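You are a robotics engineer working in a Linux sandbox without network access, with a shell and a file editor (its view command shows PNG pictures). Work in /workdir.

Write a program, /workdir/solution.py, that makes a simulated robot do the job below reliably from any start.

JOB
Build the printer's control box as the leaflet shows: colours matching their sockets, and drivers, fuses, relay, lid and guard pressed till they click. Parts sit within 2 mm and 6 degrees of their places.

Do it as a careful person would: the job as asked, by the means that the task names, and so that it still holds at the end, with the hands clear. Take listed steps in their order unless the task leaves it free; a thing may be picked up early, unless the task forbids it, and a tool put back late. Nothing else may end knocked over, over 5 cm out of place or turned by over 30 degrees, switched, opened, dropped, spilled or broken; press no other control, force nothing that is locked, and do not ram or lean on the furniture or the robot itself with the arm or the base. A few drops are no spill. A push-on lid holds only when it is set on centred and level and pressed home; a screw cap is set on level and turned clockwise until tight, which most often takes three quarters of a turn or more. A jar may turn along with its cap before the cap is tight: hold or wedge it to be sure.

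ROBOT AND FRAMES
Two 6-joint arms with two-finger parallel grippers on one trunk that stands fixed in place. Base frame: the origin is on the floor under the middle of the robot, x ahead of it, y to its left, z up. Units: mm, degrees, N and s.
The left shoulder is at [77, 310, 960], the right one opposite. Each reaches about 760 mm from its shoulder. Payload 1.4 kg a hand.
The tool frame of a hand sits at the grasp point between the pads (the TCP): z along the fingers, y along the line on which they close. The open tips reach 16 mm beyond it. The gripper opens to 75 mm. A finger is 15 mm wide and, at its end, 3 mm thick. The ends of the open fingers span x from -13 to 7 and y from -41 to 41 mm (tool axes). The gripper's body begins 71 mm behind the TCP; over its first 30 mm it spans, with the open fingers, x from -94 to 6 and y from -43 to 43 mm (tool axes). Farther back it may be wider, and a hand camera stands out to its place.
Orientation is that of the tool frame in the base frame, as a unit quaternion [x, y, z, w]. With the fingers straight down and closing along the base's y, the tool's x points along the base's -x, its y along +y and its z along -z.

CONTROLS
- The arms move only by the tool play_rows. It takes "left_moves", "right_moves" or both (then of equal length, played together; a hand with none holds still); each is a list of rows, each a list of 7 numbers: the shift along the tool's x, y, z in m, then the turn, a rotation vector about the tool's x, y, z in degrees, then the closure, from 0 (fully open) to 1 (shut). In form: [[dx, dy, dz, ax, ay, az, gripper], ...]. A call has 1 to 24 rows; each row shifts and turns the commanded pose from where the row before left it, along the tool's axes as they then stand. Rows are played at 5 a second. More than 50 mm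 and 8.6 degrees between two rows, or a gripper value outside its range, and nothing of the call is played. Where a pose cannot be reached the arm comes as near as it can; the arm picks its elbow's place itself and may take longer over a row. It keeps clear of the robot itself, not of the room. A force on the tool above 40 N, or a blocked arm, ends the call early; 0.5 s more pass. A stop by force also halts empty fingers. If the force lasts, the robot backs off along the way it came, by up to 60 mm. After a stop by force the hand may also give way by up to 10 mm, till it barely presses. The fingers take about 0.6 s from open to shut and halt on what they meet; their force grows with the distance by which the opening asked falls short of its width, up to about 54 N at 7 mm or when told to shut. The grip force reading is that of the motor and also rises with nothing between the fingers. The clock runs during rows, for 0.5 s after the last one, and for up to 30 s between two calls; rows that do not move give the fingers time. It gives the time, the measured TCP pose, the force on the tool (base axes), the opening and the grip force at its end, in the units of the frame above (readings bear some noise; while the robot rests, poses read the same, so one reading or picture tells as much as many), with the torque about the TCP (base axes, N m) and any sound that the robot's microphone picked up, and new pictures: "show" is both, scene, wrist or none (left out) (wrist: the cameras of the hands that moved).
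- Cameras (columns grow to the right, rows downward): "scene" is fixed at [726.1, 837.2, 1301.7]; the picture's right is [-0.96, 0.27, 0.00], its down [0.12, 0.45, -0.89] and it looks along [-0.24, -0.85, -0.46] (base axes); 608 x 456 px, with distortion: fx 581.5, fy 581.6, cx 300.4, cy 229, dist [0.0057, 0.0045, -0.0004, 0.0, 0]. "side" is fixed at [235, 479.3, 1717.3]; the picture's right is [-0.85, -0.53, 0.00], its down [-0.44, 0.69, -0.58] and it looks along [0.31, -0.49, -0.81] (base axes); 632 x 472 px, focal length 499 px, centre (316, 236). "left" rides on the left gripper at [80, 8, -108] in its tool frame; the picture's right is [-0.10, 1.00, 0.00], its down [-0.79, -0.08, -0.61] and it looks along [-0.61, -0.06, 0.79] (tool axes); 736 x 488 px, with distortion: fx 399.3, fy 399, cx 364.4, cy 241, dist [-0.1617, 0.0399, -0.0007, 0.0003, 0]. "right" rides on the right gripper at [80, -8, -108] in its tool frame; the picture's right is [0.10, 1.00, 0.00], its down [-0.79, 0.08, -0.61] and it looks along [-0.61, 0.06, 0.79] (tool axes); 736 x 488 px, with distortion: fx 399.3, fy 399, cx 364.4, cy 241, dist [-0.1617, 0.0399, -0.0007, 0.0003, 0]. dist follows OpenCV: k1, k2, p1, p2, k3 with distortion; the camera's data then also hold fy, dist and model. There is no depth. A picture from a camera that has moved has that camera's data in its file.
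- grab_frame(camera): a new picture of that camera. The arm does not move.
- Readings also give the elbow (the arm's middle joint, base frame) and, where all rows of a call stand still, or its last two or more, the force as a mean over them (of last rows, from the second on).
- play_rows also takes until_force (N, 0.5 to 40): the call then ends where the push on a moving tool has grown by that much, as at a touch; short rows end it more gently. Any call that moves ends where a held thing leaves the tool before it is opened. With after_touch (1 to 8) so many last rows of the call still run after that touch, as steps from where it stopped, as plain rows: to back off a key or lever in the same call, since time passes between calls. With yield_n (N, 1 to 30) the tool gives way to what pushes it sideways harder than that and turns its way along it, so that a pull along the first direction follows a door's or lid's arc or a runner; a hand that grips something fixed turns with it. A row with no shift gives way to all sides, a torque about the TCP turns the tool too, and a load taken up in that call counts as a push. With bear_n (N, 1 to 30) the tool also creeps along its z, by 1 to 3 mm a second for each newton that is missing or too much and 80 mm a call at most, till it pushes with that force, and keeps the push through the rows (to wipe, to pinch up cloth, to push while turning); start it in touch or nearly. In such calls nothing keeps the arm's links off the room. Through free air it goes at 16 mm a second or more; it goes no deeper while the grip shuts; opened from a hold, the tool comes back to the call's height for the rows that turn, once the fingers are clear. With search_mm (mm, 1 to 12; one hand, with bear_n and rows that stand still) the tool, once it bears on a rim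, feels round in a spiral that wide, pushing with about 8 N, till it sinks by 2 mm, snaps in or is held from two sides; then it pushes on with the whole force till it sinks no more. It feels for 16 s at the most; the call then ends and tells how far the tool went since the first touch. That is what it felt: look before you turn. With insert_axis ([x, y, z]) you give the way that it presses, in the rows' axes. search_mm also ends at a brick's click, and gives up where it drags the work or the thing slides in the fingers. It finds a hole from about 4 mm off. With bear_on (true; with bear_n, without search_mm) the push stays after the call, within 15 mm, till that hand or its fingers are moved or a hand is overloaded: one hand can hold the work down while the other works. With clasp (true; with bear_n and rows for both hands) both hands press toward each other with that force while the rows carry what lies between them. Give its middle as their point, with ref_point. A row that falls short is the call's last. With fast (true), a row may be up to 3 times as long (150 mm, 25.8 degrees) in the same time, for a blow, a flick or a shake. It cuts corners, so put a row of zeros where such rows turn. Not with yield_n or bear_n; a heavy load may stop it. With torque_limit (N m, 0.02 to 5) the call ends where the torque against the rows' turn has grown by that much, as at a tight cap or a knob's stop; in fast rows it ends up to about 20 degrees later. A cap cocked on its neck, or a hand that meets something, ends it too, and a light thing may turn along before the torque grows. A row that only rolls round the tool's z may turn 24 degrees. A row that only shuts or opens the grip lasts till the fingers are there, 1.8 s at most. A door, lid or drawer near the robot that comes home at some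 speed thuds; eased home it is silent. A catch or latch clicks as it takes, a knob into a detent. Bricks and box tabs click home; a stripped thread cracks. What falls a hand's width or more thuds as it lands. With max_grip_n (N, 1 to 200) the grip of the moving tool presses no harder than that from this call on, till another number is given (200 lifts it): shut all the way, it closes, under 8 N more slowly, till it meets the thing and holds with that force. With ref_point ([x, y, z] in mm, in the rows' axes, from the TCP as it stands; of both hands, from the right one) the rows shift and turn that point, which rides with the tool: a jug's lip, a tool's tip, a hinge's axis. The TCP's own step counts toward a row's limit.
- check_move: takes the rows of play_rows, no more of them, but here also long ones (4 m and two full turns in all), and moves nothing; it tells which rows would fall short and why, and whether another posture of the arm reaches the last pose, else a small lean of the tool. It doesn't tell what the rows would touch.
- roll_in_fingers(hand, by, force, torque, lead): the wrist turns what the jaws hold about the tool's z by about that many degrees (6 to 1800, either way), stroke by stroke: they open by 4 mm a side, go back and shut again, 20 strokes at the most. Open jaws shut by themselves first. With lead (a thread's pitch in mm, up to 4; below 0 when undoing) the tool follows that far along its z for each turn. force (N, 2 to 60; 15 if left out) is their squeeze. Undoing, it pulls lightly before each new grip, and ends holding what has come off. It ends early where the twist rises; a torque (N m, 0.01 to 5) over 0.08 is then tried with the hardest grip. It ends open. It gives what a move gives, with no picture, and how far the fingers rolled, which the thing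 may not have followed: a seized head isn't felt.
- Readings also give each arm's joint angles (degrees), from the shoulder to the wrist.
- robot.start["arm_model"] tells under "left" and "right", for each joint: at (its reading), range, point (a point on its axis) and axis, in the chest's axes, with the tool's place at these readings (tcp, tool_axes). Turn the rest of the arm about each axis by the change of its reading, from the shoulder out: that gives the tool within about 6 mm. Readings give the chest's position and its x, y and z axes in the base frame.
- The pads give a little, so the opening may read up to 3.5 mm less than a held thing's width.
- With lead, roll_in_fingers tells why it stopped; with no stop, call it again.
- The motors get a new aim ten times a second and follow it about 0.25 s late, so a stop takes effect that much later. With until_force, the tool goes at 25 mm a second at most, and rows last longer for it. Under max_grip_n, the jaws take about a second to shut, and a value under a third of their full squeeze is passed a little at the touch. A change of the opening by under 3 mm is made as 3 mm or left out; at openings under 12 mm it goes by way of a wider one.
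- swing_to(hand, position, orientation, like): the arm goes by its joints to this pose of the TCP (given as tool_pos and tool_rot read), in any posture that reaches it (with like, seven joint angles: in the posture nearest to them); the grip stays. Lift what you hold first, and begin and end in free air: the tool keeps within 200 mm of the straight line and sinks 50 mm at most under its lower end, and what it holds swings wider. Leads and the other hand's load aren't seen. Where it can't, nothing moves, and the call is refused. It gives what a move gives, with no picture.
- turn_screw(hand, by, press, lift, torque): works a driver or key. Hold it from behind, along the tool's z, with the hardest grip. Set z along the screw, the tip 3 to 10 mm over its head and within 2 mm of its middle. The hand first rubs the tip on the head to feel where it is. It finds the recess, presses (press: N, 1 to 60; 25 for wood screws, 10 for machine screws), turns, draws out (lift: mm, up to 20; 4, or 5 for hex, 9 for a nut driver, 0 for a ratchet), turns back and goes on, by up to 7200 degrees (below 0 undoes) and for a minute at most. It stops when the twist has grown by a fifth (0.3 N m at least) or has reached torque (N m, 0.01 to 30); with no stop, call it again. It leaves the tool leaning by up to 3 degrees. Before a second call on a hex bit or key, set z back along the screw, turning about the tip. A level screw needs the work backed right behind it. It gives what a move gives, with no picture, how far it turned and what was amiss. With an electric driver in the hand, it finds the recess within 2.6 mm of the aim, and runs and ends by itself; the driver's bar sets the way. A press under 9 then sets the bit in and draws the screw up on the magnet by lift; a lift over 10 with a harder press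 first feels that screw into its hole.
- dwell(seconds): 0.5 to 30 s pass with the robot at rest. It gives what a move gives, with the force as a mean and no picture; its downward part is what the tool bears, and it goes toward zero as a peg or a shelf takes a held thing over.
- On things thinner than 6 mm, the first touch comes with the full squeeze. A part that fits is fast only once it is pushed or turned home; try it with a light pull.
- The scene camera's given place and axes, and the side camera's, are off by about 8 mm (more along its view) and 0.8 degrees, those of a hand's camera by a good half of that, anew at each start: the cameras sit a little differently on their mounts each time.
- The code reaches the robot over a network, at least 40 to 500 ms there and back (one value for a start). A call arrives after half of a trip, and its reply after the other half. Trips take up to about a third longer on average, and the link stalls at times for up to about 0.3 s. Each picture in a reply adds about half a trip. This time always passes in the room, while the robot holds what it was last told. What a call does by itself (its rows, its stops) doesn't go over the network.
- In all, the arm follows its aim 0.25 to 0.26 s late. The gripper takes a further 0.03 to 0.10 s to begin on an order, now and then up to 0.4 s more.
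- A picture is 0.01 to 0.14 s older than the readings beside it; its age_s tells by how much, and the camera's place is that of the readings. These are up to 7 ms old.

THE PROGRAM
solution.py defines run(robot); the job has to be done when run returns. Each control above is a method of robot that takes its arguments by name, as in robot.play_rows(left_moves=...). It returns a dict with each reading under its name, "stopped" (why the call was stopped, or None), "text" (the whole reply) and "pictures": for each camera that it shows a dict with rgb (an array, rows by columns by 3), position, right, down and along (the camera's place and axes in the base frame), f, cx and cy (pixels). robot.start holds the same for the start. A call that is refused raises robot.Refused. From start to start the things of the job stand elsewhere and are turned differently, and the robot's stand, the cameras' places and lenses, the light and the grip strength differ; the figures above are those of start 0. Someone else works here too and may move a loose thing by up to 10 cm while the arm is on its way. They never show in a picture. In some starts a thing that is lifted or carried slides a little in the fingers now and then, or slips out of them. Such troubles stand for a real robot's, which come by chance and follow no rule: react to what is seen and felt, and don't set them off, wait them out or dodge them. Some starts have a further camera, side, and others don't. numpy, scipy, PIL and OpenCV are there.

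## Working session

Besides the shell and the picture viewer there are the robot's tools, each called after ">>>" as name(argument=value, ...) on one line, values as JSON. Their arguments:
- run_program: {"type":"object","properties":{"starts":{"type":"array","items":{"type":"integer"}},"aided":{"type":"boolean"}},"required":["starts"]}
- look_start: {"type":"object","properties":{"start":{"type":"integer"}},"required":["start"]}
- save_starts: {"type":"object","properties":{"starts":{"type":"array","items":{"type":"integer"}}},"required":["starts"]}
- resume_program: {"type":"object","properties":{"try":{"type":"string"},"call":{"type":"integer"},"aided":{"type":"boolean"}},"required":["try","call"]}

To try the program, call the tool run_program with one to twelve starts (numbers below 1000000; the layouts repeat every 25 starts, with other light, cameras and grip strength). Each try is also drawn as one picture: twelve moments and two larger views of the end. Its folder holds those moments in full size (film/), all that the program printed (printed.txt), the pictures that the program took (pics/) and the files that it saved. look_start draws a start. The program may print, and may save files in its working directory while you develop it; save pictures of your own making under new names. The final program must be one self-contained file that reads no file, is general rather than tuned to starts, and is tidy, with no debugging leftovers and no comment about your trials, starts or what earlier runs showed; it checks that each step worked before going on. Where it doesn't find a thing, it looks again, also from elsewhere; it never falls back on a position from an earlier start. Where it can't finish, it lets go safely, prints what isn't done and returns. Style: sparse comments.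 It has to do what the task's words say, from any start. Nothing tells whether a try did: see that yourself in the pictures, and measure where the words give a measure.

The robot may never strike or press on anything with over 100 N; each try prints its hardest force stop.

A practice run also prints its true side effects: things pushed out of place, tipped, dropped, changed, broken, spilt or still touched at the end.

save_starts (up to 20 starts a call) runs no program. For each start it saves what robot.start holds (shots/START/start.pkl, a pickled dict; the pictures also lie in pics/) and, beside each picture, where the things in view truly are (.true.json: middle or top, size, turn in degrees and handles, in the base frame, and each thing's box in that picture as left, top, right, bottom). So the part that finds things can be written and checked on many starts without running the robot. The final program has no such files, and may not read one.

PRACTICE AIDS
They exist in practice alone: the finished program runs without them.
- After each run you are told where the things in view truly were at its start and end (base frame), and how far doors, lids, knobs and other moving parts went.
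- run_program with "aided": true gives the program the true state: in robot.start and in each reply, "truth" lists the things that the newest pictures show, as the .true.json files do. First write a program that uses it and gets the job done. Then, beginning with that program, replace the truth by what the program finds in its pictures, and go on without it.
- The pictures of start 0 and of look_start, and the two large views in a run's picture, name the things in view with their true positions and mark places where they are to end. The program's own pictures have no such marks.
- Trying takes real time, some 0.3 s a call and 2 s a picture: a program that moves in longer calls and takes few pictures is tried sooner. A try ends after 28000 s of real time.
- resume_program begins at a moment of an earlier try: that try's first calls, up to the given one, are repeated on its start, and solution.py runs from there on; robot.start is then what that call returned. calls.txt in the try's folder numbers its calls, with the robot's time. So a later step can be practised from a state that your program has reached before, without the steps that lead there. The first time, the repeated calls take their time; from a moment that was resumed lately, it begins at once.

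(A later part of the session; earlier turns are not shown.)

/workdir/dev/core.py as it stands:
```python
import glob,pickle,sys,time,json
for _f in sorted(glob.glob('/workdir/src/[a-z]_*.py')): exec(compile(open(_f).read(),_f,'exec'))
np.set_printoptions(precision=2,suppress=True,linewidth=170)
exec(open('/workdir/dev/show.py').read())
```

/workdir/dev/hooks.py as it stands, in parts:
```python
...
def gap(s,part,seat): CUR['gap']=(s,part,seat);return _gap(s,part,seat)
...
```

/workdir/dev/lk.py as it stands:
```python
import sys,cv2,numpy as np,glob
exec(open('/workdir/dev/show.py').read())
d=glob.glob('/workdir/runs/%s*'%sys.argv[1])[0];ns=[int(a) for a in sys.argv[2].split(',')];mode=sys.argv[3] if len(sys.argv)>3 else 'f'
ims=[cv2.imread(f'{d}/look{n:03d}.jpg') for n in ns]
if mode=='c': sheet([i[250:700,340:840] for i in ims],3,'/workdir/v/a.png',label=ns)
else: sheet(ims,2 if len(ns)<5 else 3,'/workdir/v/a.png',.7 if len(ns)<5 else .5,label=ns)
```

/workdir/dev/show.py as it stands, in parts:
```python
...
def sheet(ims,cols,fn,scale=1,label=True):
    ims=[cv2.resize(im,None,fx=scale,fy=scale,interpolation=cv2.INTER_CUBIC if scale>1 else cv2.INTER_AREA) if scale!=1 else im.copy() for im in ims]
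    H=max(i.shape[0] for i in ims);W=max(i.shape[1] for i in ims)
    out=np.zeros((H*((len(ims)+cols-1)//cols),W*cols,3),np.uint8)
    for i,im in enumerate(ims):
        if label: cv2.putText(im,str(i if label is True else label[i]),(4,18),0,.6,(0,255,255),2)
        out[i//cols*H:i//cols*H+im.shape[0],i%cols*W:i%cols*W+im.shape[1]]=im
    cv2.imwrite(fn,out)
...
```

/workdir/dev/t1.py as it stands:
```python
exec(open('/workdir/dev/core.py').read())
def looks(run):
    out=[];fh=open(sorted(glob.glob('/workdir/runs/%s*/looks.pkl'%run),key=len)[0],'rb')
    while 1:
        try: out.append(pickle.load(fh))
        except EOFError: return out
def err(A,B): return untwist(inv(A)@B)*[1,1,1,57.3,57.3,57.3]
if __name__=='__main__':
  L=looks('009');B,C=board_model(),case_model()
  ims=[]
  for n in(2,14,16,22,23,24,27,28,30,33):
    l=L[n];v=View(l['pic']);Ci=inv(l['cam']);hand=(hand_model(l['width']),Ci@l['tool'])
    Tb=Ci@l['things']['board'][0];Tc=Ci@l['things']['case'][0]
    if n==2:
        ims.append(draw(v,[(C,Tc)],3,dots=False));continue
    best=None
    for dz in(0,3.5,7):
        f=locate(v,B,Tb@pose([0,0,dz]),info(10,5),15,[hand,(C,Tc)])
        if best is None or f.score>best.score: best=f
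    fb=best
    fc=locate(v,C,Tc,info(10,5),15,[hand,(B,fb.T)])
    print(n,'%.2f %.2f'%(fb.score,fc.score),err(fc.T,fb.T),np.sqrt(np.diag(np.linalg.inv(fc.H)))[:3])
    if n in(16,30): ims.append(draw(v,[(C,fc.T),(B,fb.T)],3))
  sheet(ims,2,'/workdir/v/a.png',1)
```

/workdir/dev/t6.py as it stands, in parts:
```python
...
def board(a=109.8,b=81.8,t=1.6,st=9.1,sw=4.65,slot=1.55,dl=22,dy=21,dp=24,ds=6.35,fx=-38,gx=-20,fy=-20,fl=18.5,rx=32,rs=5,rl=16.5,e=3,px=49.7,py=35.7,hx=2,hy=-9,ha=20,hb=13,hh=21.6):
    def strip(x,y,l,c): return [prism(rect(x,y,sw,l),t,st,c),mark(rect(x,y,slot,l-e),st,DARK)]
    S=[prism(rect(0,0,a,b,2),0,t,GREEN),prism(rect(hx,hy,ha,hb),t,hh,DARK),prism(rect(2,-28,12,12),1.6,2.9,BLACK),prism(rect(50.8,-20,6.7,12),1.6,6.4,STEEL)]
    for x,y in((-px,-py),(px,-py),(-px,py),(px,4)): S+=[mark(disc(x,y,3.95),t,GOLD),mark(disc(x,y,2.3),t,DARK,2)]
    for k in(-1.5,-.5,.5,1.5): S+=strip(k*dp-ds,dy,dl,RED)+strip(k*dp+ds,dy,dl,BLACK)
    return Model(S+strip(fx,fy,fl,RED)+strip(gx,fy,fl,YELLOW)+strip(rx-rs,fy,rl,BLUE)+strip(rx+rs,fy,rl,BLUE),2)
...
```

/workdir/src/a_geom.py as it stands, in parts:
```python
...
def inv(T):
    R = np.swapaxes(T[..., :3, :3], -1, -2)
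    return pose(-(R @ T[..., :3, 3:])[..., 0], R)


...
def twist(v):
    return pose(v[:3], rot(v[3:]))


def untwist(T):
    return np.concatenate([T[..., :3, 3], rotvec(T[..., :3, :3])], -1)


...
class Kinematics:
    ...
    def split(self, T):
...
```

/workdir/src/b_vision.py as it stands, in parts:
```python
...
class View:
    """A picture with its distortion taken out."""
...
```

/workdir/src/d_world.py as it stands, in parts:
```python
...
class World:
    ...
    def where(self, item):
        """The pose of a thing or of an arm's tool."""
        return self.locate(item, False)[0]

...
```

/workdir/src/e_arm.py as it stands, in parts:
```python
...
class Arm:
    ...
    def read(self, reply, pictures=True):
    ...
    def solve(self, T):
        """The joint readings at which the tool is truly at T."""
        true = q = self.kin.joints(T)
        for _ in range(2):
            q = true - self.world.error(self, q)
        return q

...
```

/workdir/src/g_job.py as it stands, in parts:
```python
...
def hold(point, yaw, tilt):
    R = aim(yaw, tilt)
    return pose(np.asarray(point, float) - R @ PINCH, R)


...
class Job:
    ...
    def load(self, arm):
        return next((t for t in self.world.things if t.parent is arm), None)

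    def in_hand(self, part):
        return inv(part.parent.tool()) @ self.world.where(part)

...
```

>>> run_program(starts=[1,4,6,14])

```text
start 1: the program ran to its end; ended at 827 s after 193 calls; force stops 0; side effects: none; picture: runs/017_start1/film.png
truly, at the start (base frame, mm): controller case middle [472.0, 55.0, 761.0], turned 102.0 degrees; main board middle [465.0, 253.0, 765.0], turned -93.0 degrees; case fan middle [420.0, -242.0, 759.0], turned -91.0 degrees; stepper driver middle [436.0, 394.0, 765.0], turned -93.0 degrees; stepper driver middle [435.0, 352.0, 765.0], turned -93.0 degrees; stepper driver middle [501.0, 391.0, 765.0], turned -93.0 degrees; stepper driver middle [500.0, 349.0, 765.0], turned -93.0 degrees; blade fuse middle [439.0, 442.0, 764.0], turned -93.0 degrees; blade fuse middle [504.0, 439.0, 764.0], turned -93.0 degrees; relay middle [458.0, -344.0, 762.0], turned 104.0 degrees; case lid middle [453.0, -110.0, 781.0], turned 126.0 degrees; fan guard middle [467.0, -410.0, 754.0], turned -113.0 degrees; lid tray middle [461.0, -205.0, 754.0], turned -91.0 degrees; board tray middle [464.0, 331.0, 755.0], turned -93.0 degrees; battery cell middle [610.0, 540.0, 759.0], turned 0.0 degrees; battery cell middle [620.0, 575.0, 759.0], turned 0.0 degrees
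truly, at the end (base frame, mm): controller case middle [426.0, 66.0, 761.0], turned -105.0 degrees; main board middle [431.0, 88.0, 777.0], turned -100.0 degrees; case fan middle [420.0, -242.0, 759.0], turned -91.0 degrees; stepper driver middle [436.0, 394.0, 765.0], turned -93.0 degrees; stepper driver middle [435.0, 352.0, 765.0], turned -93.0 degrees; stepper driver middle [414.0, 245.0, 765.0], turned -45.0 degrees; stepper driver middle [500.0, 349.0, 765.0], turned -93.0 degrees; blade fuse middle [439.0, 442.0, 764.0], turned -93.0 degrees; blade fuse middle [504.0, 439.0, 764.0], turned -93.0 degrees; relay middle [458.0, -344.0, 762.0], turned 104.0 degrees; case lid middle [453.0, -110.0, 781.0], turned 126.0 degrees; fan guard middle [467.0, -410.0, 754.0], turned -113.0 degrees; board tray middle [464.0, 331.0, 755.0], turned -93.0 degrees; red lead middle [483.0, -470.0, 752.0]; green lead middle [483.0, -538.0, 752.0]; lid tray middle [461.0, -205.0, 754.0], turned -91.0 degrees
truly, parts that move: brass insert slides from 0 (shut) to 3 (open) mm: 0 at the start, 0 to 0 on the way, 0 at the end
Again with the driver 1: the board is not where it was.
Stopped: not found: case.
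Not done: driver 1, driver 2, driver 3, driver 4, red fuse, yellow fuse, relay, lid, fan, guard
t 827.1

start 4: the program ran to its end; ended at 265 s after 51 calls; force stops 0; side effects: none; picture: runs/017_start4/film.png
truly, at the start (base frame, mm): controller case middle [611.0, -3.0, 761.0], turned 172.0 degrees; main board middle [533.0, 196.0, 765.0], turned -86.0 degrees; case fan middle [465.0, -396.0, 759.0], turned -164.0 degrees; stepper driver middle [489.0, 333.0, 765.0], turned -86.0 degrees; stepper driver middle [492.0, 291.0, 765.0], turned -86.0 degrees; stepper driver middle [554.0, 338.0, 765.0], turned -86.0 degrees; stepper driver middle [557.0, 296.0, 765.0], turned -86.0 degrees; blade fuse middle [486.0, 381.0, 764.0], turned -86.0 degrees; blade fuse middle [551.0, 385.0, 764.0], turned -86.0 degrees; relay middle [631.0, -351.0, 758.0], turned -66.0 degrees; case lid middle [510.0, -206.0, 781.0], turned -89.0 degrees; fan guard middle [548.0, -321.0, 758.0], turned -89.0 degrees; red lead middle [533.0, -520.0, 752.0]; lid tray middle [507.0, -284.0, 754.0], turned -89.0 degrees; green lead middle [533.0, -588.0, 752.0]; blue lead middle [533.0, -656.0, 752.0]
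truly, at the end (base frame, mm): controller case middle [611.0, -3.0, 761.0], turned 172.0 degrees; main board middle [533.0, 196.0, 765.0], turned -86.0 degrees; case fan middle [465.0, -396.0, 759.0], turned -164.0 degrees; stepper driver middle [489.0, 333.0, 765.0], turned -86.0 degrees; stepper driver middle [492.0, 291.0, 765.0], turned -86.0 degrees; stepper driver middle [554.0, 338.0, 765.0], turned -86.0 degrees; stepper driver middle [557.0, 296.0, 765.0], turned -86.0 degrees; blade fuse middle [486.0, 381.0, 764.0], turned -86.0 degrees; blade fuse middle [551.0, 385.0, 764.0], turned -86.0 degrees; relay middle [631.0, -351.0, 758.0], turned -66.0 degrees; case lid middle [510.0, -206.0, 781.0], turned -89.0 degrees; fan guard middle [548.0, -321.0, 758.0], turned -89.0 degrees; lid tray middle [507.0, -284.0, 754.0], turned -89.0 degrees; board tray middle [523.0, 273.0, 755.0], turned -86.0 degrees; red lead middle [533.0, -520.0, 752.0]; green lead middle [533.0, -588.0, 752.0]
truly, parts that move: brass insert slides from 0 (shut) to 3 (open) mm: 0 at the start, 0 to 0 on the way, 0 at the end
Again with the board: a pose is out of reach.
Again with the board: a pose is out of reach.
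Again with the board: a pose is out of reach.
Again with the board: a pose is out of reach.
Again with the board: a pose is out of reach.
Again with the board: a pose is out of reach.
Again with the board: a pose is out of reach.
Again with the board: a pose is out of reach.
Stopped: too many mishaps with the board.
Not done: board, driver 1, driver 2, driver 3, driver 4, red fuse, yellow fuse, relay, lid, fan, guard
t 265.1

start 6: the program ran to its end; ended at 812 s after 314 calls; force stops 0; side effects: none; picture: runs/017_start6/film.png
truly, at the start (base frame, mm): controller case middle [411.0, -39.0, 761.0], turned -89.0 degrees; main board middle [387.0, 133.0, 765.0], turned -88.0 degrees; case fan middle [334.0, -430.0, 759.0], turned 150.0 degrees; stepper driver middle [347.0, 271.0, 765.0], turned -88.0 degrees; stepper driver middle [348.0, 229.0, 765.0], turned -88.0 degrees; stepper driver middle [412.0, 274.0, 765.0], turned -88.0 degrees; stepper driver middle [413.0, 232.0, 765.0], turned -88.0 degrees; blade fuse middle [345.0, 319.0, 764.0], turned -88.0 degrees; blade fuse middle [410.0, 321.0, 764.0], turned -88.0 degrees; relay middle [483.0, -507.0, 758.0], turned 98.0 degrees; case lid middle [384.0, -217.0, 781.0], turned 33.0 degrees; fan guard middle [361.0, -335.0, 758.0], turned -51.0 degrees; board tray middle [379.0, 210.0, 755.0], turned -88.0 degrees; lid tray middle [370.0, -301.0, 754.0], turned -86.0 degrees; brass insert middle [530.0, 290.0, 772.0], slid to 0.0 (shut 0.0, open 3.0); sensor block middle [530.0, 290.0, 761.0], turned -82.0 degrees
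truly, at the end (base frame, mm): controller case middle [324.0, -37.0, 761.0], turned -95.0 degrees; main board middle [324.0, -37.0, 772.0], turned -95.0 degrees; case fan middle [334.0, -430.0, 759.0], turned 150.0 degrees; stepper driver middle [347.0, 271.0, 765.0], turned -88.0 degrees; stepper driver middle [346.0, -51.0, 779.0], turned -95.0 degrees; stepper driver middle [346.0, -27.0, 776.0], turned -95.0 degrees; stepper driver middle [349.0, -3.0, 776.0], turned -96.0 degrees; blade fuse middle [345.0, 319.0, 764.0], turned -88.0 degrees; blade fuse middle [410.0, 321.0, 764.0], turned -88.0 degrees; relay middle [483.0, -507.0, 758.0], turned 98.0 degrees; case lid middle [384.0, -217.0, 781.0], turned 33.0 degrees; fan guard middle [361.0, -335.0, 758.0], turned -51.0 degrees; lid tray middle [370.0, -301.0, 754.0], turned -86.0 degrees; red lead middle [383.0, -570.0, 752.0]; board tray middle [379.0, 210.0, 755.0], turned -88.0 degrees; red plug middle [474.0, -553.0, 755.0], turned 1.0 degrees
truly, parts that move: brass insert slides from 0 (shut) to 3 (open) mm: 0 at the start, 0 to 0 on the way, 0 at the end; cell charger test button slides from 0 (shut) to 3 (open) mm: -0 at the start, -0 to -0 on the way, -0 at the end; test fan turns from 0 (shut) to 360 (open) degrees: 0 at the start, 0 to 0 on the way, 0 at the end; bench power supply output button slides from 0 (shut) to 3 (open) mm: -0 at the start, -0 to -0 on the way, -0 at the end; bench power supply volts dial turns from 0 (shut) to 180 (open) degrees: 0 at the start, 0 to 0 on the way, 0 at the end; insert press knob slides from 0 (shut) to 75 (open) mm: -0 at the start, -0 to -0 on the way, -0 at the end; bench power supply power switch turns from -7 (shut) to 7 (open) degrees: -7 at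 the start, -7 to -7 on the way, -7 at the end
Again with the board: the left arm was stopped: out of reach.
Stopped: the driver 3 does not go home.
Not done: driver 3, driver 4, red fuse, yellow fuse, relay, lid, fan, guard
t 812.5

start 14: the program ran to its end; ended at 982 s after 428 calls; force stops 0; side effects: none; picture: runs/017_start14/film.png
truly, at the start (base frame, mm): controller case middle [418.0, -34.0, 761.0], turned 155.0 degrees; main board middle [425.0, 158.0, 765.0], turned -83.0 degrees; case fan middle [388.0, -439.0, 759.0], turned -101.0 degrees; stepper driver middle [374.0, 293.0, 765.0], turned -83.0 degrees; stepper driver middle [379.0, 251.0, 765.0], turned -83.0 degrees; stepper driver middle [438.0, 300.0, 765.0], turned -83.0 degrees; stepper driver middle [443.0, 259.0, 765.0], turned -83.0 degrees; blade fuse middle [368.0, 340.0, 764.0], turned -83.0 degrees; blade fuse middle [433.0, 348.0, 764.0], turned -83.0 degrees; relay middle [550.0, -520.0, 761.0], turned -97.0 degrees; case lid middle [435.0, -232.0, 781.0], turned -159.0 degrees; fan guard middle [396.0, -348.0, 758.0], turned 124.0 degrees; board tray middle [411.0, 235.0, 755.0], turned -83.0 degrees; lid tray middle [415.0, -327.0, 754.0], turned -88.0 degrees; brass insert middle [580.0, 290.0, 772.0], slid to 0.0 (shut 0.0, open 3.0); sensor block middle [580.0, 290.0, 761.0], turned -82.0 degrees
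truly, at the end (base frame, mm): controller case middle [363.0, -24.0, 761.0], turned -96.0 degrees; main board middle [363.0, -24.0, 772.0], turned -96.0 degrees; case fan middle [388.0, -439.0, 759.0], turned -101.0 degrees; stepper driver middle [380.0, -62.0, 776.0], turned -96.0 degrees; stepper driver middle [385.0, -14.0, 776.0], turned -96.0 degrees; stepper driver middle [382.0, -38.0, 776.0], turned -97.0 degrees; stepper driver middle [387.0, 10.0, 776.0], turned -96.0 degrees; blade fuse middle [347.0, 16.0, 774.0], turned -95.0 degrees; blade fuse middle [345.0, -2.0, 774.0], turned -96.0 degrees; relay middle [550.0, -520.0, 761.0], turned -97.0 degrees; case lid middle [435.0, -232.0, 781.0], turned -159.0 degrees; fan guard middle [396.0, -348.0, 758.0], turned 124.0 degrees; lid tray middle [415.0, -327.0, 754.0], turned -88.0 degrees; board tray middle [411.0, 233.0, 755.0], turned -83.0 degrees; red lead middle [433.0, -570.0, 752.0]; green lead middle [433.0, -638.0, 752.0]
truly, parts that move: brass insert slides from 0 (shut) to 3 (open) mm: 0 at the start, 0 to 0 on the way, 0 at the end; cell charger test button slides from 0 (shut) to 3 (open) mm: -0 at the start, -0 to -0 on the way, -0 at the end; test fan turns from 0 (shut) to 360 (open) degrees: 0 at the start, 0 to 0 on the way, 0 at the end
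Stopped: there is no way to move the relay.
Not done: relay, lid, fan, guard
t 982.0
```

```bash
cd /workdir && ls -d runs/017* && head -75 runs/017_start1/log.txt | cut -c1-200
```

```text
runs/017_start1
runs/017_start14
runs/017_start4
runs/017_start6
  13.2   look000 l 
  13.2   tray [475. 338. 750.] 85
  19.5   look001 l 
  19.5   ident board [458. 261. 765.] lead 326 0.54 c0.64 n837 s3 yaw -95 up [-0.  0.  1.] cpu 2.4
  34.7   look002 r 
  49.8   look003 l 
  49.8   tray [ 466. -203.  750.] 89
  49.8   ident case [467.  65. 764.] lead 3 0.63 c0.99 n506 s1 yaw 102 up [-0.  0.  1.] cpu 2.5
  57.4   look004 l 
  57.4   ident case [475.  58. 760.] lead 7 0.65 c0.99 n424 s0 yaw 102 up [-0.  0.  1.] cpu 2.8
  65.2   look005 l board NO 0.44,s6 n639
  65.2   ident case [474.  59. 760.] lead 9 0.62 c0.99 n442 s0 yaw 102 up [-0. -0.  1.] cpu 3.1
  74.7   look006 l 
  74.7   ident driver 1 [495. 396. 765.] lead 36 0.59 c0.72 n204 s0 yaw -91 up [-0. -0.  1.] cpu 5.7
  84.4   look007 l 
  84.4   ident driver 2 [430. 398. 765.] lead 34 0.63 c0.69 n193 s0 yaw -91 up [-0.  0.  1.] cpu 6.0
  94.4   look008 l driver 1 NO 0.58,s1 n201
  94.4   ident driver 3 [493. 353. 765.] lead 38 0.62 c0.63 n191 s0 yaw -92 up [ 0. -0.  1.] cpu 5.6
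 104.0   look009 l 
 104.0   ident driver 4 [428. 355. 765.] lead 37 0.65 c0.66 n186 s2 yaw -92 up [-0.  0.  1.] cpu 5.6
 113.7   look010 l board NO 0.50,s2 n549; driver 2 NO 0.58,s2 n177; driver 4 NO 0.54,s2 n235
 113.7   ident red fuse [430. 445. 764.] lead 21 0.80 c0.83 n61 s4 yaw 88 up [ 0. -0.  1.] cpu 2.0
 119.6   look011 l driver 3 NO 0.54,s2 n235
 119.6   ident yellow fuse [494. 443. 764.] lead 12 0.86 c0.84 n57 s0 yaw 88 up [0. 0. 1.] cpu 1.9
 125.2   look012 l 
 129.1   look013 l board NO 0.51,s1 n878
 133.1   look014 l driver 1 NO 0.56,s1 n202
 137.0   look015 l driver 2 NO 0.58,s1 n215
 142.5   look016 l board NO 0.49,s6 n341
 154.4   look017 r 
 154.4   ident lid [ 437. -115.  782.] lead 197 0.82 c0.91 n380 s10 yaw 127 up [-0.  0.  1.] cpu 1.3
 161.0   look018 r 
 161.0   ident relay [ 450. -350.  765.] lead 26 0.65 c0.89 n128 s2 yaw 110 up [ 1. -0.  0.] cpu 2.6
 167.8   look019 r 
 167.8   ident fan [ 410. -245.  758.] lead 88 0.80 c1.00 n190 s0 yaw -1 up [ 0. -0.  1.] cpu 0.6
 172.5   look020 r 
 177.6   look021 r 
 177.6   ident guard [ 455. -413.  757.] lead 140 0.95 c1.00 n323 s2 yaw 67 up [-0. -0.  1.] cpu 0.7
 177.6 SEARCHED 175s cpu 56
 177.6 PLAN case left w 3.0 tilt 6 6 [ 38.  51.  77.  45.  88. -43.] [ 31.  55.  70.  55.  98. 103.] to [409.  52. 750.] yaw -105 up 1.00 cpu 0.4
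 190.8   look022 l case 0.61,s8 n288
 194.4   look023 l case 0.58,s5/0.57,s3/0.58,s0 n321
 198.7   look024 l case 0.54,s2/0.54,s2/0.54,s0 n345
 210.3   creep True 6
 215.5   look025 l case 0.52,s2/0.52,s1/0.52,s0 n287
 215.5  took case 2.4 [-0.79  0.28  0.2   0.67 -0.07 -0.3 ]
 225.8   look026 l case 0.51,s8/0.51,s0/0.52,s0 n287
 248.4   creep True 11
 250.5   sink  [-0.46  0.79  3.  ]
 257.4   look027 l case 0.61,s1 n285
 257.4  set case [-0.31 -0.56 -2.63 -0.04 -0.19  0.02]
 257.4 PLAN board left w 20 tilt 6 6 [ 8. 41. 93. 37. 92.  2.] [35. 46. 83. 43. 94. 17.] to [408.  53. 759.] yaw -105 up 1.00 cpu 0.0
 263.7   look028 l driver 4 NO 0.57,s1 n208; board 0.60,s1 n842
 268.0   look029 l case NO 0.58,s1 n129; driver 1 NO 0.58,s2 n205; board 0.65,s5 n713
 271.6   look030 l case NO 0.57,s2 n68; driver 1 NO 0.53,s1 n200; board 0.59,s4 n596
 277.0   creep True 3
 282.6   look031 l board 0.57,s1 n604
 282.6  took board 19.2 [-0.03  0.71 -0.04  0.66  0.04  0.05]
 287.6   look032 l board 0.54,s2 n604
 287.6       + case 0.59,s3 n93
 291.3   look033 l board 0.51,s3/0.51,s0/0.51,s0 n604
 291.3       + case 0.68,s4 n286
 303.1   creep True 6
 304.2   look034 l board 0.49,s1/0.49,s0/0.49,s0 n603
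 304.2       + case 0.69,s2 n295
 304.2  lined board (0, 0) [ 0.08  0.84  8.77  0.07 -0.31  0.01]
 307.8   sink [-0.16 -0.32  4.08] [-1.26  0.36  1.37]
 309.7   press 1.5 -0.22 [-0.35 -1.3 ] [-0.27  0.2   1.27]
 311.6   press 2.5 -0.58 [-0.46 -1.15] [ 0.45 -1.22  6.16]
 318.5   look035 l case 0.68,s1 n361; board 0.50,s1/0.50,s0/0.50,s0 n744
 318.5 HOME board [-0.25 -0.6   0.35  0.53  0.1   0.01]
 318.5 PLAN driver 1 left w 12 tilt 5 6 [-11.  52.  74.  47.  90. -15.] [30. 49. 77. 46. 93. 13.] to [437.  82. 763.] yaw -104 up 1.00 cpu 0.0
 325.8   look036 l driver 3 NO 0.57,s6 n231; driver 4 NO 0.08,s2 n28; driver 1 0.61,s3 n180
 329.6   look037 l driver 3 NO 0.56,s7 n232; driver 4 NO 0.50,s3 n128; driver 1 0.72,s2 n183
 333.1   look038 l driver 3 NO 0.57,s4 n236; red fuse NO 0.57,s0 n29; driver 1 0.70,s2 n182
```

```bash
cd /workdir && sed -n '76,125p' runs/017_start1/log.txt | cut -c1-170; rm -f v/a.png; python dev/lk.py 017_start1 32,34,35,40
```

```text
 340.2   creep True 4
 345.3   look039 l driver 1 0.79,s1 n114
 345.3  took driver 1 10.8 [-0.    0.01  0.44  0.4  -0.27 -0.36]
 351.2   look040 l driver 1 0.54,s0/0.56,s0/0.55,s1 n134
 351.2       + board 0.53,s5 n762
 354.8   look041 l driver 1 0.54,s1/0.53,s0/0.53,s0 n125
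 354.8       + board 0.48,s4/0.48,s2/0.48,s0 n756
 368.7   creep True 7
 369.8   look042 l driver 1 0.47,s0/0.46,s0/0.42,s0 n125
 369.8       + board NO 0.40,s28/0.42,s5/0.47,s0 n753
 369.8 TROUBLE the board is not where it was
 388.9   look043 r 
 392.8   look044 r 
 392.8   ident case [413.  82. 765.] None 0.25 c0.50 n1308 s65  cpu 3.6
 399.9   look045 r 
 399.9   ident case [414.  80. 765.] None 0.23 c0.49 n1245 s42  cpu 4.0
 407.9   look046 r 
 412.1   look047 r 
 416.5   look048 r 
 421.8   look049 r 
 426.1   look050 r 
 426.1   ident case [413.  77. 765.] None 0.27 c0.59 n1177 s133  cpu 3.7
 433.2   look051 r 
 433.2   ident case [412.  78. 765.] None 0.25 c0.49 n1249 s42  cpu 4.3
 441.9   look052 r 
 448.1   look053 r 
 454.1   look054 r 
 462.5   look055 r 
 467.1   look056 r 
 476.2   look057 l 
 484.8   look058 r 
 489.2   look059 r 
 492.9   look060 r 
 492.9   ident case [ 466. -538.  765.] None 0.11 c0.13 n1188 s42  cpu 3.5
 499.9   look061 r 
 499.9   ident case [ 462. -538.  765.] None 0.09 c0.07 n1143 s16  cpu 4.0
 512.3   look062 r 
 516.6   look063 r 
 516.6   ident case [411.  78. 765.] None 0.26 c0.50 n1305 s98  cpu 3.5
 523.6   look064 r 
 523.6   ident case [411.  77. 765.] None 0.25 c0.48 n1248 s73  cpu 4.1
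 532.0   look065 r 
 536.3   look066 r 
 541.0   look067 r 
 546.0   look068 r 
 550.7   look069 r 
 555.3   look070 r 
 561.2   look071 r 
 566.9   look072 r 
 566.9   ident case [412.  81. 765.] None 0.25 c0.50 n1331 s44  cpu 3.4
```

View /workdir/v/a.png

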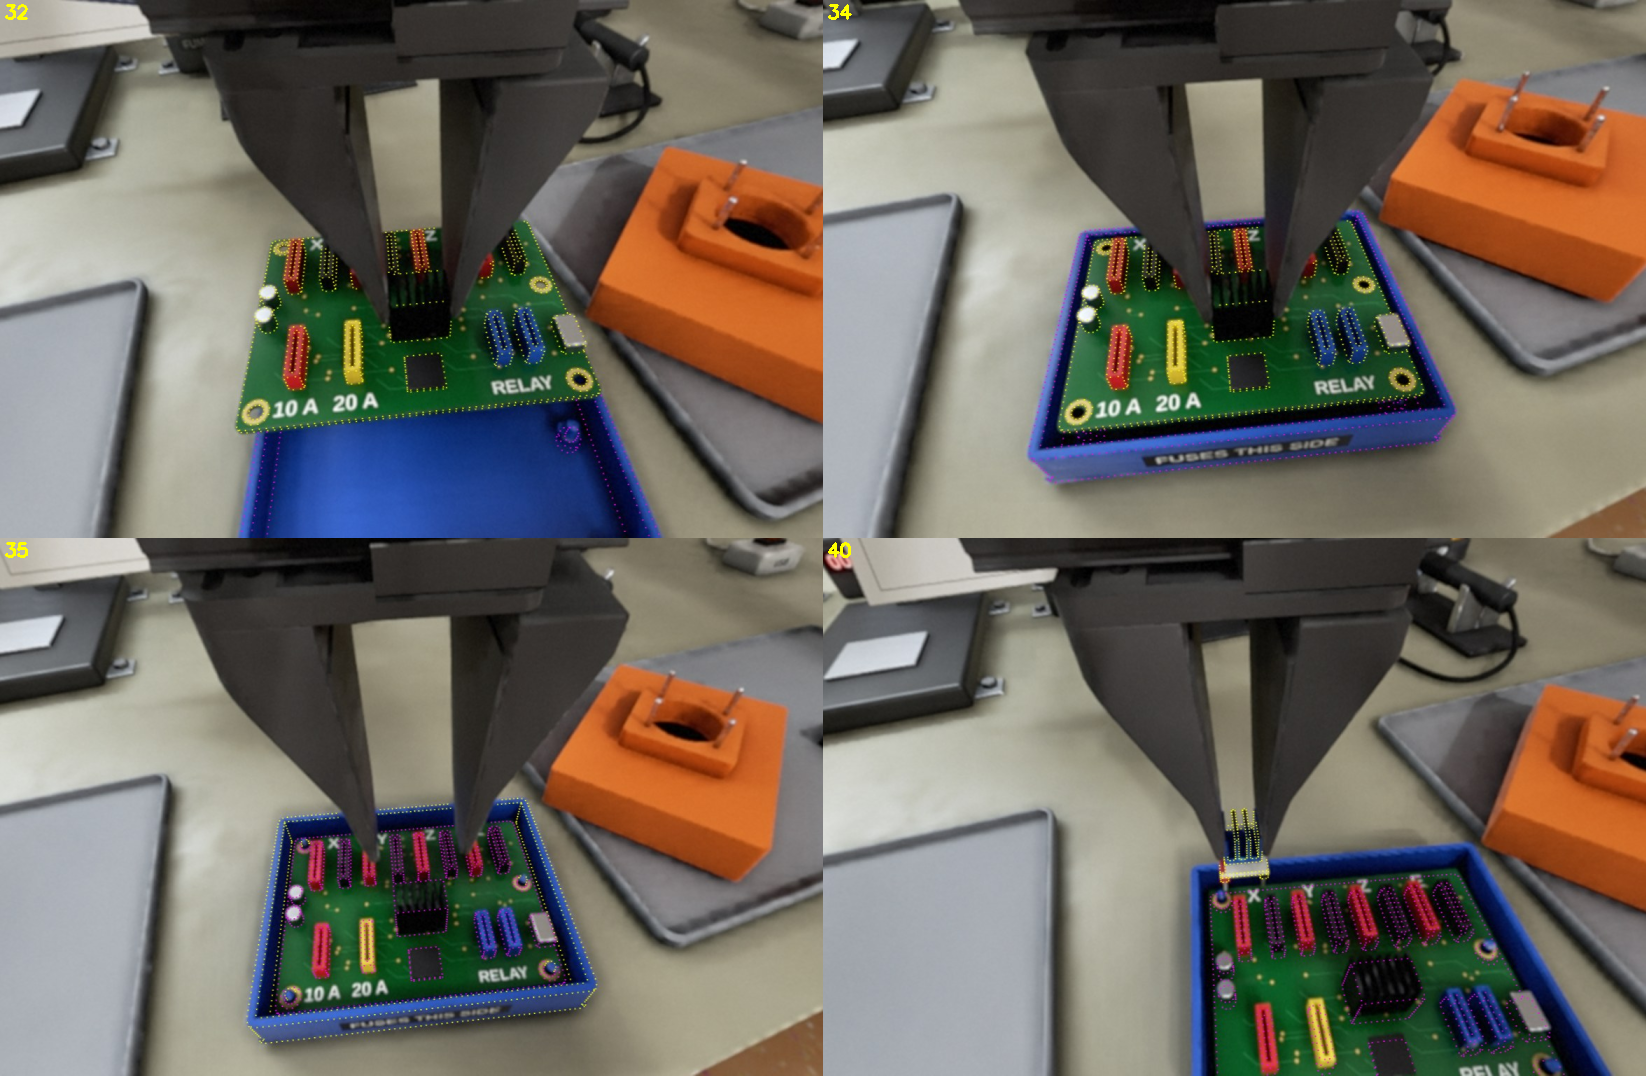

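```bash
cd /workdir && rm -f v/a.png; python - <<'EOF'
import cv2,numpy as np
exec(open('/workdir/dev/show.py').read())
d='runs/017_start1'
ims=[cv2.imread(f'{d}/look{n:03d}.jpg') for n in(41,42,44)]
sheet([ims[0][330:730,480:1080],ims[1][330:730,480:1080],ims[2][300:700,300:900]],3,'v/a.png',1,label=[41,42,44])
EOF
sed -n '/^ *3[5-9][0-9]/p' runs/017_start1/calls.txt | head -3; grep -n "" runs/017_start1/calls.txt | sed -n '100,118p' | cut -c1-220
```

```text
100:100 363.7 s play_rows
101:101 365.4 s play_rows
102:102 367.1 s play_rows
103:103 368.7 s play_rows
104:104 369.8 s play_rows
105:105 374.7 s play_rows
106:106 380.4 s play_rows
107:107 381.5 s play_rows
108:108 387.2 s play_rows
109:109 388.9 s play_rows
110:110 392.8 s play_rows
111:111 399.9 s play_rows
112:112 407.9 s play_rows
113:113 412.1 s play_rows
114:114 416.5 s play_rows
115:115 421.8 s play_rows
116:116 426.1 s play_rows
117:117 433.2 s play_rows
118:118 441.9 s play_rows
```

View /workdir/v/a.png

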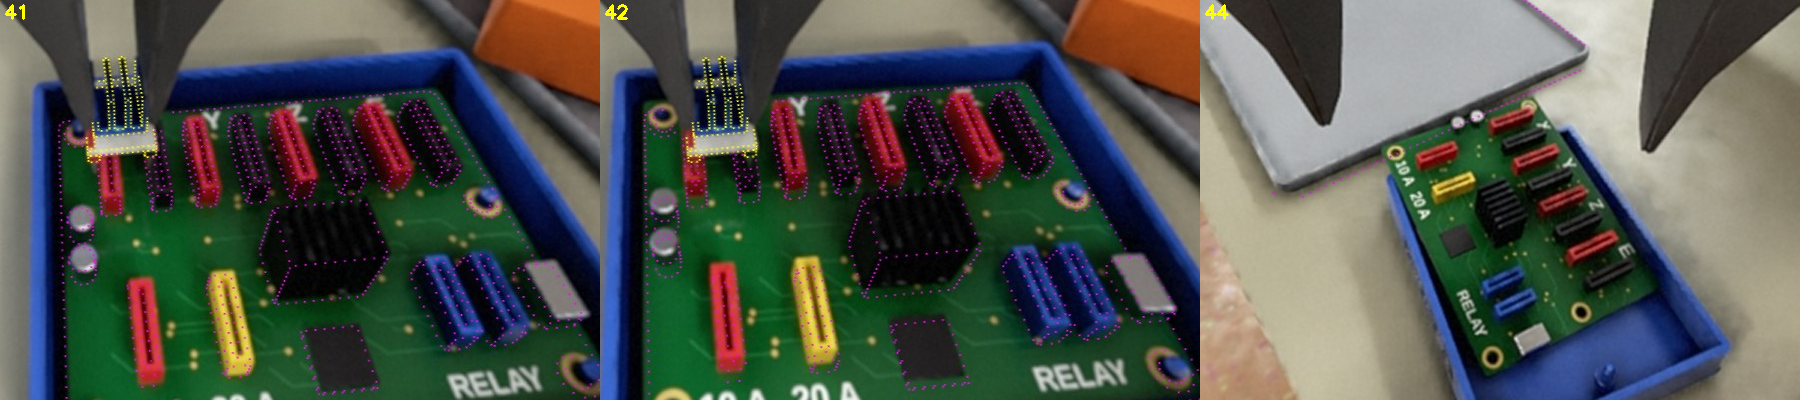

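```bash
cd /workdir && cat > dev/t23.py <<'EOF'
exec(open('/workdir/dev/t1.py').read().split("if __name__")[0])
class Fake: pass
def allp(fn):
    out=[];fh=open(fn,'rb')
    while 1:
        try: out.append(pickle.load(fh))
        except EOFError: return out
def job_at(run,n,L=None):
    L=L or looks(run);s=int(run.split('start')[1])%25
    r=Fake();r.start=pickle.load(open(f'/workdir/shots/{s}/start.pkl','rb'));j=Job(r);w=j.world;l=L[n]
    w.x=l['x'].copy();a=j.left if l['hand']=='left' else j.right;o=j.right if a is j.left else j.left
    o.q=o.solve(hold((270,np.sign(o.kin.base[1])*400,950),0,0));a.q=l['q'];a.width=l['width'];a.seen_at=a.q
    a.lash=min((-1,0,1),key=lambda k:(setattr(a,'lash',k),np.abs(w.where(a)-l['tool']).max())[1])
    a.mount=inv(l['tool'])@l['cam']@inv(twist(w.x[a.slot[25:]]))
    byname={t.name:t for t in w.things};byname.update(left=j.left,right=j.right)
    for nm,(T,p) in l['things'].items():
        t=byname[nm];t.parent=byname.get(p);t.T=T if p is None else inv(l['cam'] if p in('left','right') else l['things'][p][0])@T
    if 'P' in l: w.P=l['P'].astype(float)
    return j,a,View(l['pic'])
if __name__=='__main__':
    run='017_start1';L=looks(run);N=allp(f'/workdir/runs/{run}/nudges.pkl')
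    j,a,v=job_at(run,42,L);w=j.world;d=j.drivers[0]
    for name,q,dq,got,drag,f,k in N[-7:]:
        a.q=q;g0=j.gap(d,d.seat)[:3,3];a.q=q+got;print(k,g0,j.gap(d,d.seat)[:3,3],dq,got,f)
    for n in(40,41,42):
        j,a,v=job_at(run,n,L);w=j.world;d=j.drivers[0];print(n,err(np.eye(4),j.gap(d,d.seat)),'inhand',err(inv(hold((0,0,17),90,6)),j.in_hand(d)),err(np.eye(4),j.board.T))
EOF
python dev/t23.py
```

```text
1 [-2.45 -0.23 14.11] [0.5  0.07 7.51] [ 0.28  0.72 -0.3  -0.52 -0.49  0.  ] [ 0.    0.99 -0.19 -0.64 -0.8   0.03] [-0.3  0.8 -0.1]
2 [0.5  0.07 7.51] [0.34 0.16 7.63] [ 0.   -0.29  0.    0.   -0.34 -0.22] [-0.08  0.08 -0.16  0.15 -0.17 -0.18] [-0.4 -0.3  0. ]
3 [0.34 0.16 7.63] [0.03 0.23 7.62] [ 0.   -0.28  0.    0.   -0.2  -0.12] [-0.02 -0.12  0.21 -0.2   0.03 -0.13] [-0.2 -0.1  0.5]
4 [0.03 0.23 7.62] [-0.35  0.54  7.72] [ 0.   -0.28  0.    0.   -0.23  0.  ] [-0.06  0.03 -0.09  0.05 -0.    0.05] [ 0.  -0.3 -0.5]
5 [-0.35  0.54  7.72] [-0.25  0.87  8.71] [ 0.   -0.27  0.    0.   -0.25 -0.12] [-0.05 -0.05 -0.14  0.15 -0.11 -0.04] [ 0.3  0.6 -0.6]
6 [-0.25  0.87  8.71] [-0.4  1.1  9. ] [ 0.   -0.14  0.    0.   -0.13  0.  ] [-0.01 -0.1   0.11 -0.12  0.04 -0.01] [ 1.8 -0.8 -1.1]
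7 [-0.4  1.1  9. ] [-0.12  1.06  9.21] [ 0.   -0.1   0.    0.   -0.17  0.  ] [-0.01 -0.06  0.05 -0.04 -0.11 -0.  ] [ 2.7 -1.6 -0.2]
40 [-5.43  7.14 35.23 -0.43  0.08  0.64] inhand [-0.04 -0.06  0.43  0.25 -0.25 -0.28] [-0.26 -0.76 12.33  0.54  0.08  0.01]
41 [-3.18  0.53 14.52 -0.48  0.12  0.52] inhand [-0.05 -0.22  0.43 -0.13 -0.22 -0.18] [-0.26 -0.84 12.48  0.37  0.03  0.01]
42 [ 0.05  0.73  9.36 -0.8  -0.9   0.13] inhand [-0.04 -0.23  0.44 -0.17 -0.21 -0.2 ] [-0.26 -0.87 12.52  0.25  0.05  0.02]
```

```bash
cd /workdir && cat > dev/t24.py <<'EOF'
exec(open('/workdir/dev/t23.py').read().split("if __name__")[0])
N=[x for f in sorted(glob.glob('/workdir/runs/%s*/nudges.pkl'%sys.argv[1])) for x in allp(f)]
dq=np.array([n[2] for n in N]);got=np.array([n[3] for n in N]);k=np.array([n[6] for n in N]);drag=np.array([n[4] for n in N])
print(len(N),'uncommanded sd',[got[dq[:,j]==0,j].std().round(3) for j in range(6)])
z=(dq[:,2]==0)&(dq[:,3]==0);print('corr',np.corrcoef(got[z].T)[1:4,1:4])
prev=np.vstack([0*dq[:1],dq[:-1]])*(k>1)[:,None]
for j in range(6):
    for s in(1,-1):
        out=[]
        for lo,hi in((0,.1),(.1,.2),(.2,.35),(.35,.6),(.6,3)):
            i=(dq[:,j]*s>lo)&(dq[:,j]*s<=hi)
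            if i.sum()>2: e=(got-dq)[i,j]*s;out.append('n%3d %5.2f±%.2f'%(i.sum(),e.mean(),e.std()))
            else: out.append(' '*15)
        print('J%d %+d'%(j,s),' | '.join(out),' drag %.2f'%drag[:,(1-s)//2,j].mean())
EOF
python dev/t24.py 017; grep -h creep runs/017*/log.txt | awk '{printf "%s%s ",($3=="True"?"":"F"),$4}'
```

```text
6 11 3 6 4 7 6 3 5 4 2 5 7 1 3 10 8 1 7 F14 F14 F14 1 F14 F14 F14 F14 0 10 F14 F14 F14 9 2 5 1 3 7 10 1 11 4 5 7 4 3 F14 F14 F14 F14 2 3 1 Traceback (most recent call last):
  File "/workdir/dev/t24.py", line 1, in <module>
    exec(open('/workdir/dev/t23.py').read().split("if __name__")[0])
    ~~~~^^^^^^^^^^^^^^^^^^^^^^^^^^^^^^^^^^^^^^^^^^^^^^^^^^^^^^^^^^^^
  File "<string>", line 1
    exec(open('/workdir/dev/t1.py').read().split("
                                                 ^
SyntaxError: unterminated string literal (detected at line 1)
```

```bash
cd /workdir && grep -v "look\|ident\|+ " runs/017_start4/log.txt | cut -c1-170 | head -12; echo; grep -v "  ident\|  tray" runs/017_start6/log.txt | sed -n '/SEARCHED/,$p' | grep -v "look\|  + " | cut -c1-150 | head -120
```

```text
  10.9   tray [526. 277. 750.] 96
  46.8   tray [ 514. -287.  750.] 91
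 238.1 SEARCHED 236s cpu 64
 238.1 PLAN case right w 3.0 tilt 21 21 [ 29.  75.  32.  54. 105.  37.] [ 33.  62.  55.  49.  74. -55.] to [452.  21. 750.] yaw -90 up 1.00 cpu 0.1
 238.1 TROUBLE a pose is out of reach
 242.0 PLAN case right w 3.0 tilt 21 21 [ 29.  75.  32.  54. 105.  37.] [ 32.  62.  55.  49.  74. -55.] to [452.  21. 750.] yaw -90 up 1.00 cpu 0.1
 242.0 TROUBLE a pose is out of reach
 244.6 PLAN case right w 3.0 tilt 21 21 [ 29.  75.  32.  54. 105.  37.] [ 32.  62.  55.  49.  74. -55.] to [452.  21. 750.] yaw -90 up 1.00 cpu 0.1
 244.6 TROUBLE a pose is out of reach
 247.2 PLAN case right w 3.0 tilt 21 21 [ 29.  75.  32.  54. 105.  37.] [ 32.  62.  55.  49.  74. -55.] to [452.  21. 750.] yaw -90 up 1.00 cpu 0.1
 247.2 TROUBLE a pose is out of reach
 249.8 PLAN case right w 3.0 tilt 21 21 [ 29.  75.  32.  54. 105.  37.] [ 32.  62.  55.  49.  74. -55.] to [452.  21. 750.] yaw -90 up 1.00 cpu 0.1

 361.7 SEARCHED 33s cpu 12
 361.7 PLAN case left w 3.0 tilt 6 6 [ 48.  58.  65.  57.  85. -37.] [ 56.  45.  90.  45.  85. -35.] to [326. -48. 750.] yaw -98 up 1.00 cpu 0.1
 384.7   creep True 5
 389.6  took case 2.4 [-0.27 -0.16 -0.5  -0.24  0.16 -0.05]
 399.5   creep True 1
 401.3   sink  [-0.75  2.03  3.45]
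 407.2  set case [-3.11 -1.99 -2.46 -0.28 -0.02  0.04]
 407.2 PLAN board left w 20 tilt 6 6 [ 24.  38. 100.  41.  91.  30.] [48. 47. 82. 51. 92. 47.] to [325. -44. 759.] yaw -97 up 1.00 cpu 0.0
 425.9   creep True 3
 430.9  took board 19.2 [-0.01 -0.18 -0.71 -0.27 -0.18  0.24]
 448.3   creep True 7
 463.0   creep True 10
 463.8  lined board (0, 0) [ 0.95  0.17  8.99 -0.2   0.37 -0.08]
 465.7   sink [-0.45 -0.28  5.04] [-0.79  1.15  1.32]
 467.3   press 1.5 2.85 [-0.88 -0.22] [ 0.25 -0.12  1.  ]
 468.9   press 2.5 0.57 [-1.37 -0.81] [ 0.24 -0.06  4.5 ]
 474.8 HOME board [-0.12 -0.46  0.3   0.07 -0.02 -0.02]
 474.8 PLAN driver 1 left w 12 tilt 6 6 [ 9. 39. 99. 41. 90. 15.] [42. 46. 83. 51. 92. 41.] to [351. -13. 763.] yaw -98 up 1.00 cpu 0.0
 487.8   creep True 1
 492.3  took driver 1 10.8 [-0.07 -0.98  0.19 -0.52  0.06  0.05]
 515.1   creep True 11
 521.5   creep True 4
 529.4   creep True 5
 530.2  lined driver 1 (0, 0) [0.73 0.96 9.88 0.03 0.18 0.06]
 532.1   sink [-0.12  0.63  7.21] [-0.58  0.58  2.49]
 533.7   press 3 6.66 [-0.43  0.42] [ 0.47 -0.3   4.07]
 535.3   press 7 5.84 [-1.06  0.72] [ 0.55 -0.04  8.38]
 536.9   press 11 5.71 [-1.65  0.52] [ 0.2  -0.31 12.87]
 538.4   press 15 5.58 [-1.86  0.23] [ 0.24 -0.44 16.49]
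 540.0   press 18 4.11 [-2.28  0.06] [ 0.67  0.06 19.55]
 541.6    >> ['heard: snap']
 541.6   press 21 0.47 [-3.12 -0.98] [ 1.75 -0.24 23.02]
 547.5 HOME driver 1 [ 0.07  0.13  0.08 -0.05 -0.16 -0.04]
 547.5 PLAN driver 2 left w 12 tilt 6 6 [  3.  38. 101.  40.  89.   9.] [44. 50. 76. 54. 92. 44.] to [348. -36. 764.] yaw -98 up 1.00 cpu 0.0
 568.4   creep True 7
 573.0  took driver 2 11.2 [ 0.12  0.94  0.65 -0.43 -0.34 -0.11]
 586.6   creep True 4
 587.4  lined driver 2 (0, 0) [ 0.56  0.38  9.54 -0.53 -0.03  0.48]
 589.3   sink [-0.49 -0.03  6.49] [-1.91  1.82  1.91]
 590.9   press 3 6.29 [-0.69  0.1 ] [-0.37  0.52  3.55]
 592.5   press 7 5.12 [-1.29  0.08] [0.49 0.25 7.33]
 594.0   press 11 4.19 [-1.51 -0.04] [ 0.02  0.12 11.83]
 595.6   press 15 3.39 [-2.14 -0.05] [ 0.22  0.8  16.13]
 597.2    >> ['heard: snap']
 597.2   press 18 0.11 [-2.56 -0.03] [ 0.83  0.34 19.46]
 603.1 HOME driver 2 [ 0.03 -0.04 -0.01  0.05 -0.15  0.17]
 603.1 PLAN driver 3 left w 12 tilt 6 6 [ 11.  28. 118.  32.  90.  17.] [47. 53. 69. 57. 92. 46.] to [344. -59. 764.] yaw -98 up 1.00 cpu 0.0
 618.5   creep True 3
 623.1  took driver 3 10.8 [-0.12  0.89  0.64 -0.07  0.31  0.22]
 650.8   creep False 14
 672.2   creep False 14
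 692.4   creep False 14
 712.6   creep False 14
 713.4  lined driver 3 (0, 0) [-0.13  0.18  7.07 -6.23  0.33  0.23]
 717.0   sink [-1.66 -1.15  2.47] [-1.94  2.11  0.6 ]
 718.6   press 3 0.66 [-2.33 -1.91] [-0.32  0.59  5.55]
 720.2   press 7 0.51 [-2.99 -1.59] [-2.15  3.02  9.56]
 721.7   press 11 0.60 [-3.22 -1.85] [-1.62  2.45 13.5 ]
 723.3   press 15 0.67 [-3.66 -1.95] [-1.29  2.58 17.72]
 724.9   press 18 0.80 [-3.77 -2.07] [ 0.44  0.94 21.41]
 726.5   press 21 -0.04 [-5.   -3.42] [ 0.93  0.37 24.61]
 728.0   press 24 -0.31 [-5.15 -3.3 ] [-0.11  1.83 27.49]
 729.6   press 27 -4.16 [-7.15 -5.59] [ 0.17  0.64 29.19]
 735.9 NOT HOME driver 3 [-0.4   0.07  3.28 -0.03 -1.11  0.3 ]
 743.4   creep True 2
 745.1   sink [-0.4   0.07  3.28] [-3.23  4.11  3.5 ]
 746.7   press 4 3.76 [-0.4   0.07] [-1.55  1.94  5.56]
 748.3   press 10 4.48 [-0.4   0.07] [-0.43  2.24 12.06]
 749.9   press 16 5.20 [-0.4   0.07] [ 0.03  1.56 17.25]
 751.4   press 21 5.80 [-0.4   0.07] [ 0.04  1.58 23.95]
 753.0   press 25 6.28 [-0.4   0.07] [ 0.06  1.08 27.9 ]
 754.6   press 28 6.64 [-0.4   0.07] [ 0.64  1.   30.51]
 759.3 NOT HOME driver 3 [ 0.12  0.68  3.3  -8.82 -0.61  0.13]
 767.7   creep True 3
 769.5   sink [0.12 0.68 3.3 ] [-2.9   3.02  2.99]
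 771.0   press 4 3.78 [0.12 0.68] [-2.03  2.08  5.12]
 772.6   press 10 4.50 [0.12 0.68] [ 0.33  0.32 11.18]
 774.2   press 16 5.22 [0.12 0.68] [-0.92  2.13 17.78]
 775.8   press 21 5.82 [0.12 0.68] [-0.5   2.05 23.44]
 777.3   press 25 6.30 [0.12 0.68] [ 0.52  1.74 27.19]
 778.9   press 28 6.66 [0.12 0.68] [ 0.55  1.63 29.17]
 783.6 NOT HOME driver 3 [ 0.14  0.63  3.25 -9.06 -0.52  0.25]
 788.4   creep True 1
 790.2   sink [0.14 0.63 3.25] [-3.09  3.09  2.35]
 791.8   press 4 3.73 [0.14 0.63] [-1.93  2.28  5.49]
 793.3   press 10 4.45 [0.14 0.63] [-1.81  2.14 11.93]
 794.9   press 16 5.17 [0.14 0.63] [-0.42  1.14 18.1 ]
 796.5   press 21 5.77 [0.14 0.63] [ 0.19  1.19 23.57]
 798.1   press 25 6.25 [0.14 0.63] [-0.33  1.58 27.86]
 799.6   press 28 6.61 [0.14 0.63] [ 0.61  0.8  29.5 ]
 804.4 NOT HOME driver 3 [ 0.11  0.92  4.59 -5.19 -0.47  0.28]
```

```bash
cd /workdir && python - <<'EOF'
s=open('dev/t23.py').read();i=s.index("if __name__=='__main__'")
lib=s[:i].replace("""exec(open('/workdir/dev/t1.py').read().split("if __name__")[0])""","""exec(open('/workdir/dev/core.py').read())
def looks(run): return allp(sorted(glob.glob('/workdir/runs/%s*/looks.pkl'%run),key=len)[0])
def err(A,B): return untwist(inv(A)@B)*[1,1,1,57.3,57.3,57.3]""")
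open('dev/lib.py','w').write(lib)
t=open('dev/t24.py').read().split('\n',1)[1];open('dev/t24.py','w').write("exec(open('/workdir/dev/lib.py').read())\n"+t)
EOF
python dev/t24.py 017; sed -n '/took driver 3/,/NOT HOME/p' runs/017_start6/log.txt | grep "look\| + " | cut -c1-120
```

```text
384 uncommanded sd [np.float64(0.054), np.float64(0.06), np.float64(0.413), np.float64(0.442), np.float64(0.064), np.float64(0.063)]
corr [[ 1.   -0.82  0.84]
 [-0.82  1.   -0.96]
 [ 0.84 -0.96  1.  ]]
J0 +1                 | n 11 -0.10±0.07 | n  7 -0.25±0.06 |                 |                  drag 0.04
J0 -1                 |                 | n  4 -0.22±0.16 |                 |                  drag 0.02
J1 +1 n 18 -0.04±0.11 | n 24  0.09±0.40 | n 16  0.04±0.30 | n 15  0.04±0.21 | n 11  0.49±0.60  drag -0.09
J1 -1 n 12 -0.07±0.09 | n 36 -0.12±0.11 | n 58 -0.18±0.20 | n 38 -0.22±0.39 |                  drag 0.25
J2 +1 n  5 -0.04±0.18 | n 18  0.45±1.39 | n 13 -0.46±0.70 | n  9 -0.15±0.99 | n  6 -1.90±2.14  drag 0.08
J2 -1                 | n 27  0.11±0.53 | n 25 -0.25±0.60 | n 14 -0.52±1.06 |                  drag 0.06
J3 +1 n  6  0.03±0.16 | n 10  0.17±0.26 | n 14  0.21±0.49 | n  6 -0.26±0.17 |                  drag -0.03
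J3 -1 n  9 -0.04±0.15 | n 23 -0.08±0.17 | n 26 -0.03±0.23 | n 31 -0.06±0.39 | n  3  0.00±0.10  drag 0.10
J4 +1 n  9  0.04±0.10 | n 34 -0.03±0.11 | n 16 -0.03±0.14 | n  5 -0.19±0.13 |                  drag 0.06
J4 -1 n 10  0.04±0.11 | n 44 -0.00±0.09 | n  9 -0.03±0.12 | n  6  0.08±0.17 |                  drag -0.00
J5 +1 n 30 -0.02±0.08 | n 39  0.01±0.12 | n 35 -0.03±0.15 | n 16 -0.07±0.10 |                  drag 0.10
J5 -1 n 32  0.04±0.12 | n 61 -0.04±0.10 | n 36 -0.01±0.12 | n 11 -0.03±0.14 |                  drag 0.07
 628.0   look081 l driver 3 0.74,s0 n109
 628.0       + board 0.65,s1 n616
 631.0   look082 l driver 3 0.66,s0 n109
 631.0       + board 0.61,s0 n643
 651.6   look083 l driver 3 0.55,s0/0.57,s0/0.55,s0 n109
 651.6       + board 0.51,s8/0.51,s2/0.59,s0 n621
 673.0   look084 l driver 3 0.61,s0 n109
 673.0       + board 0.59,s6 n629
 693.2   look085 l driver 3 0.61,s0 n109
 693.2       + board 0.53,s9 n629
 713.4   look086 l driver 3 0.64,s0 n109
 713.4       + board 0.45,s8/0.45,s5/0.61,s2 n632
 735.9   look087 l board 0.43,s5/0.44,s7/0.60,s4 n654; driver 3 0.63,s4 n183
```

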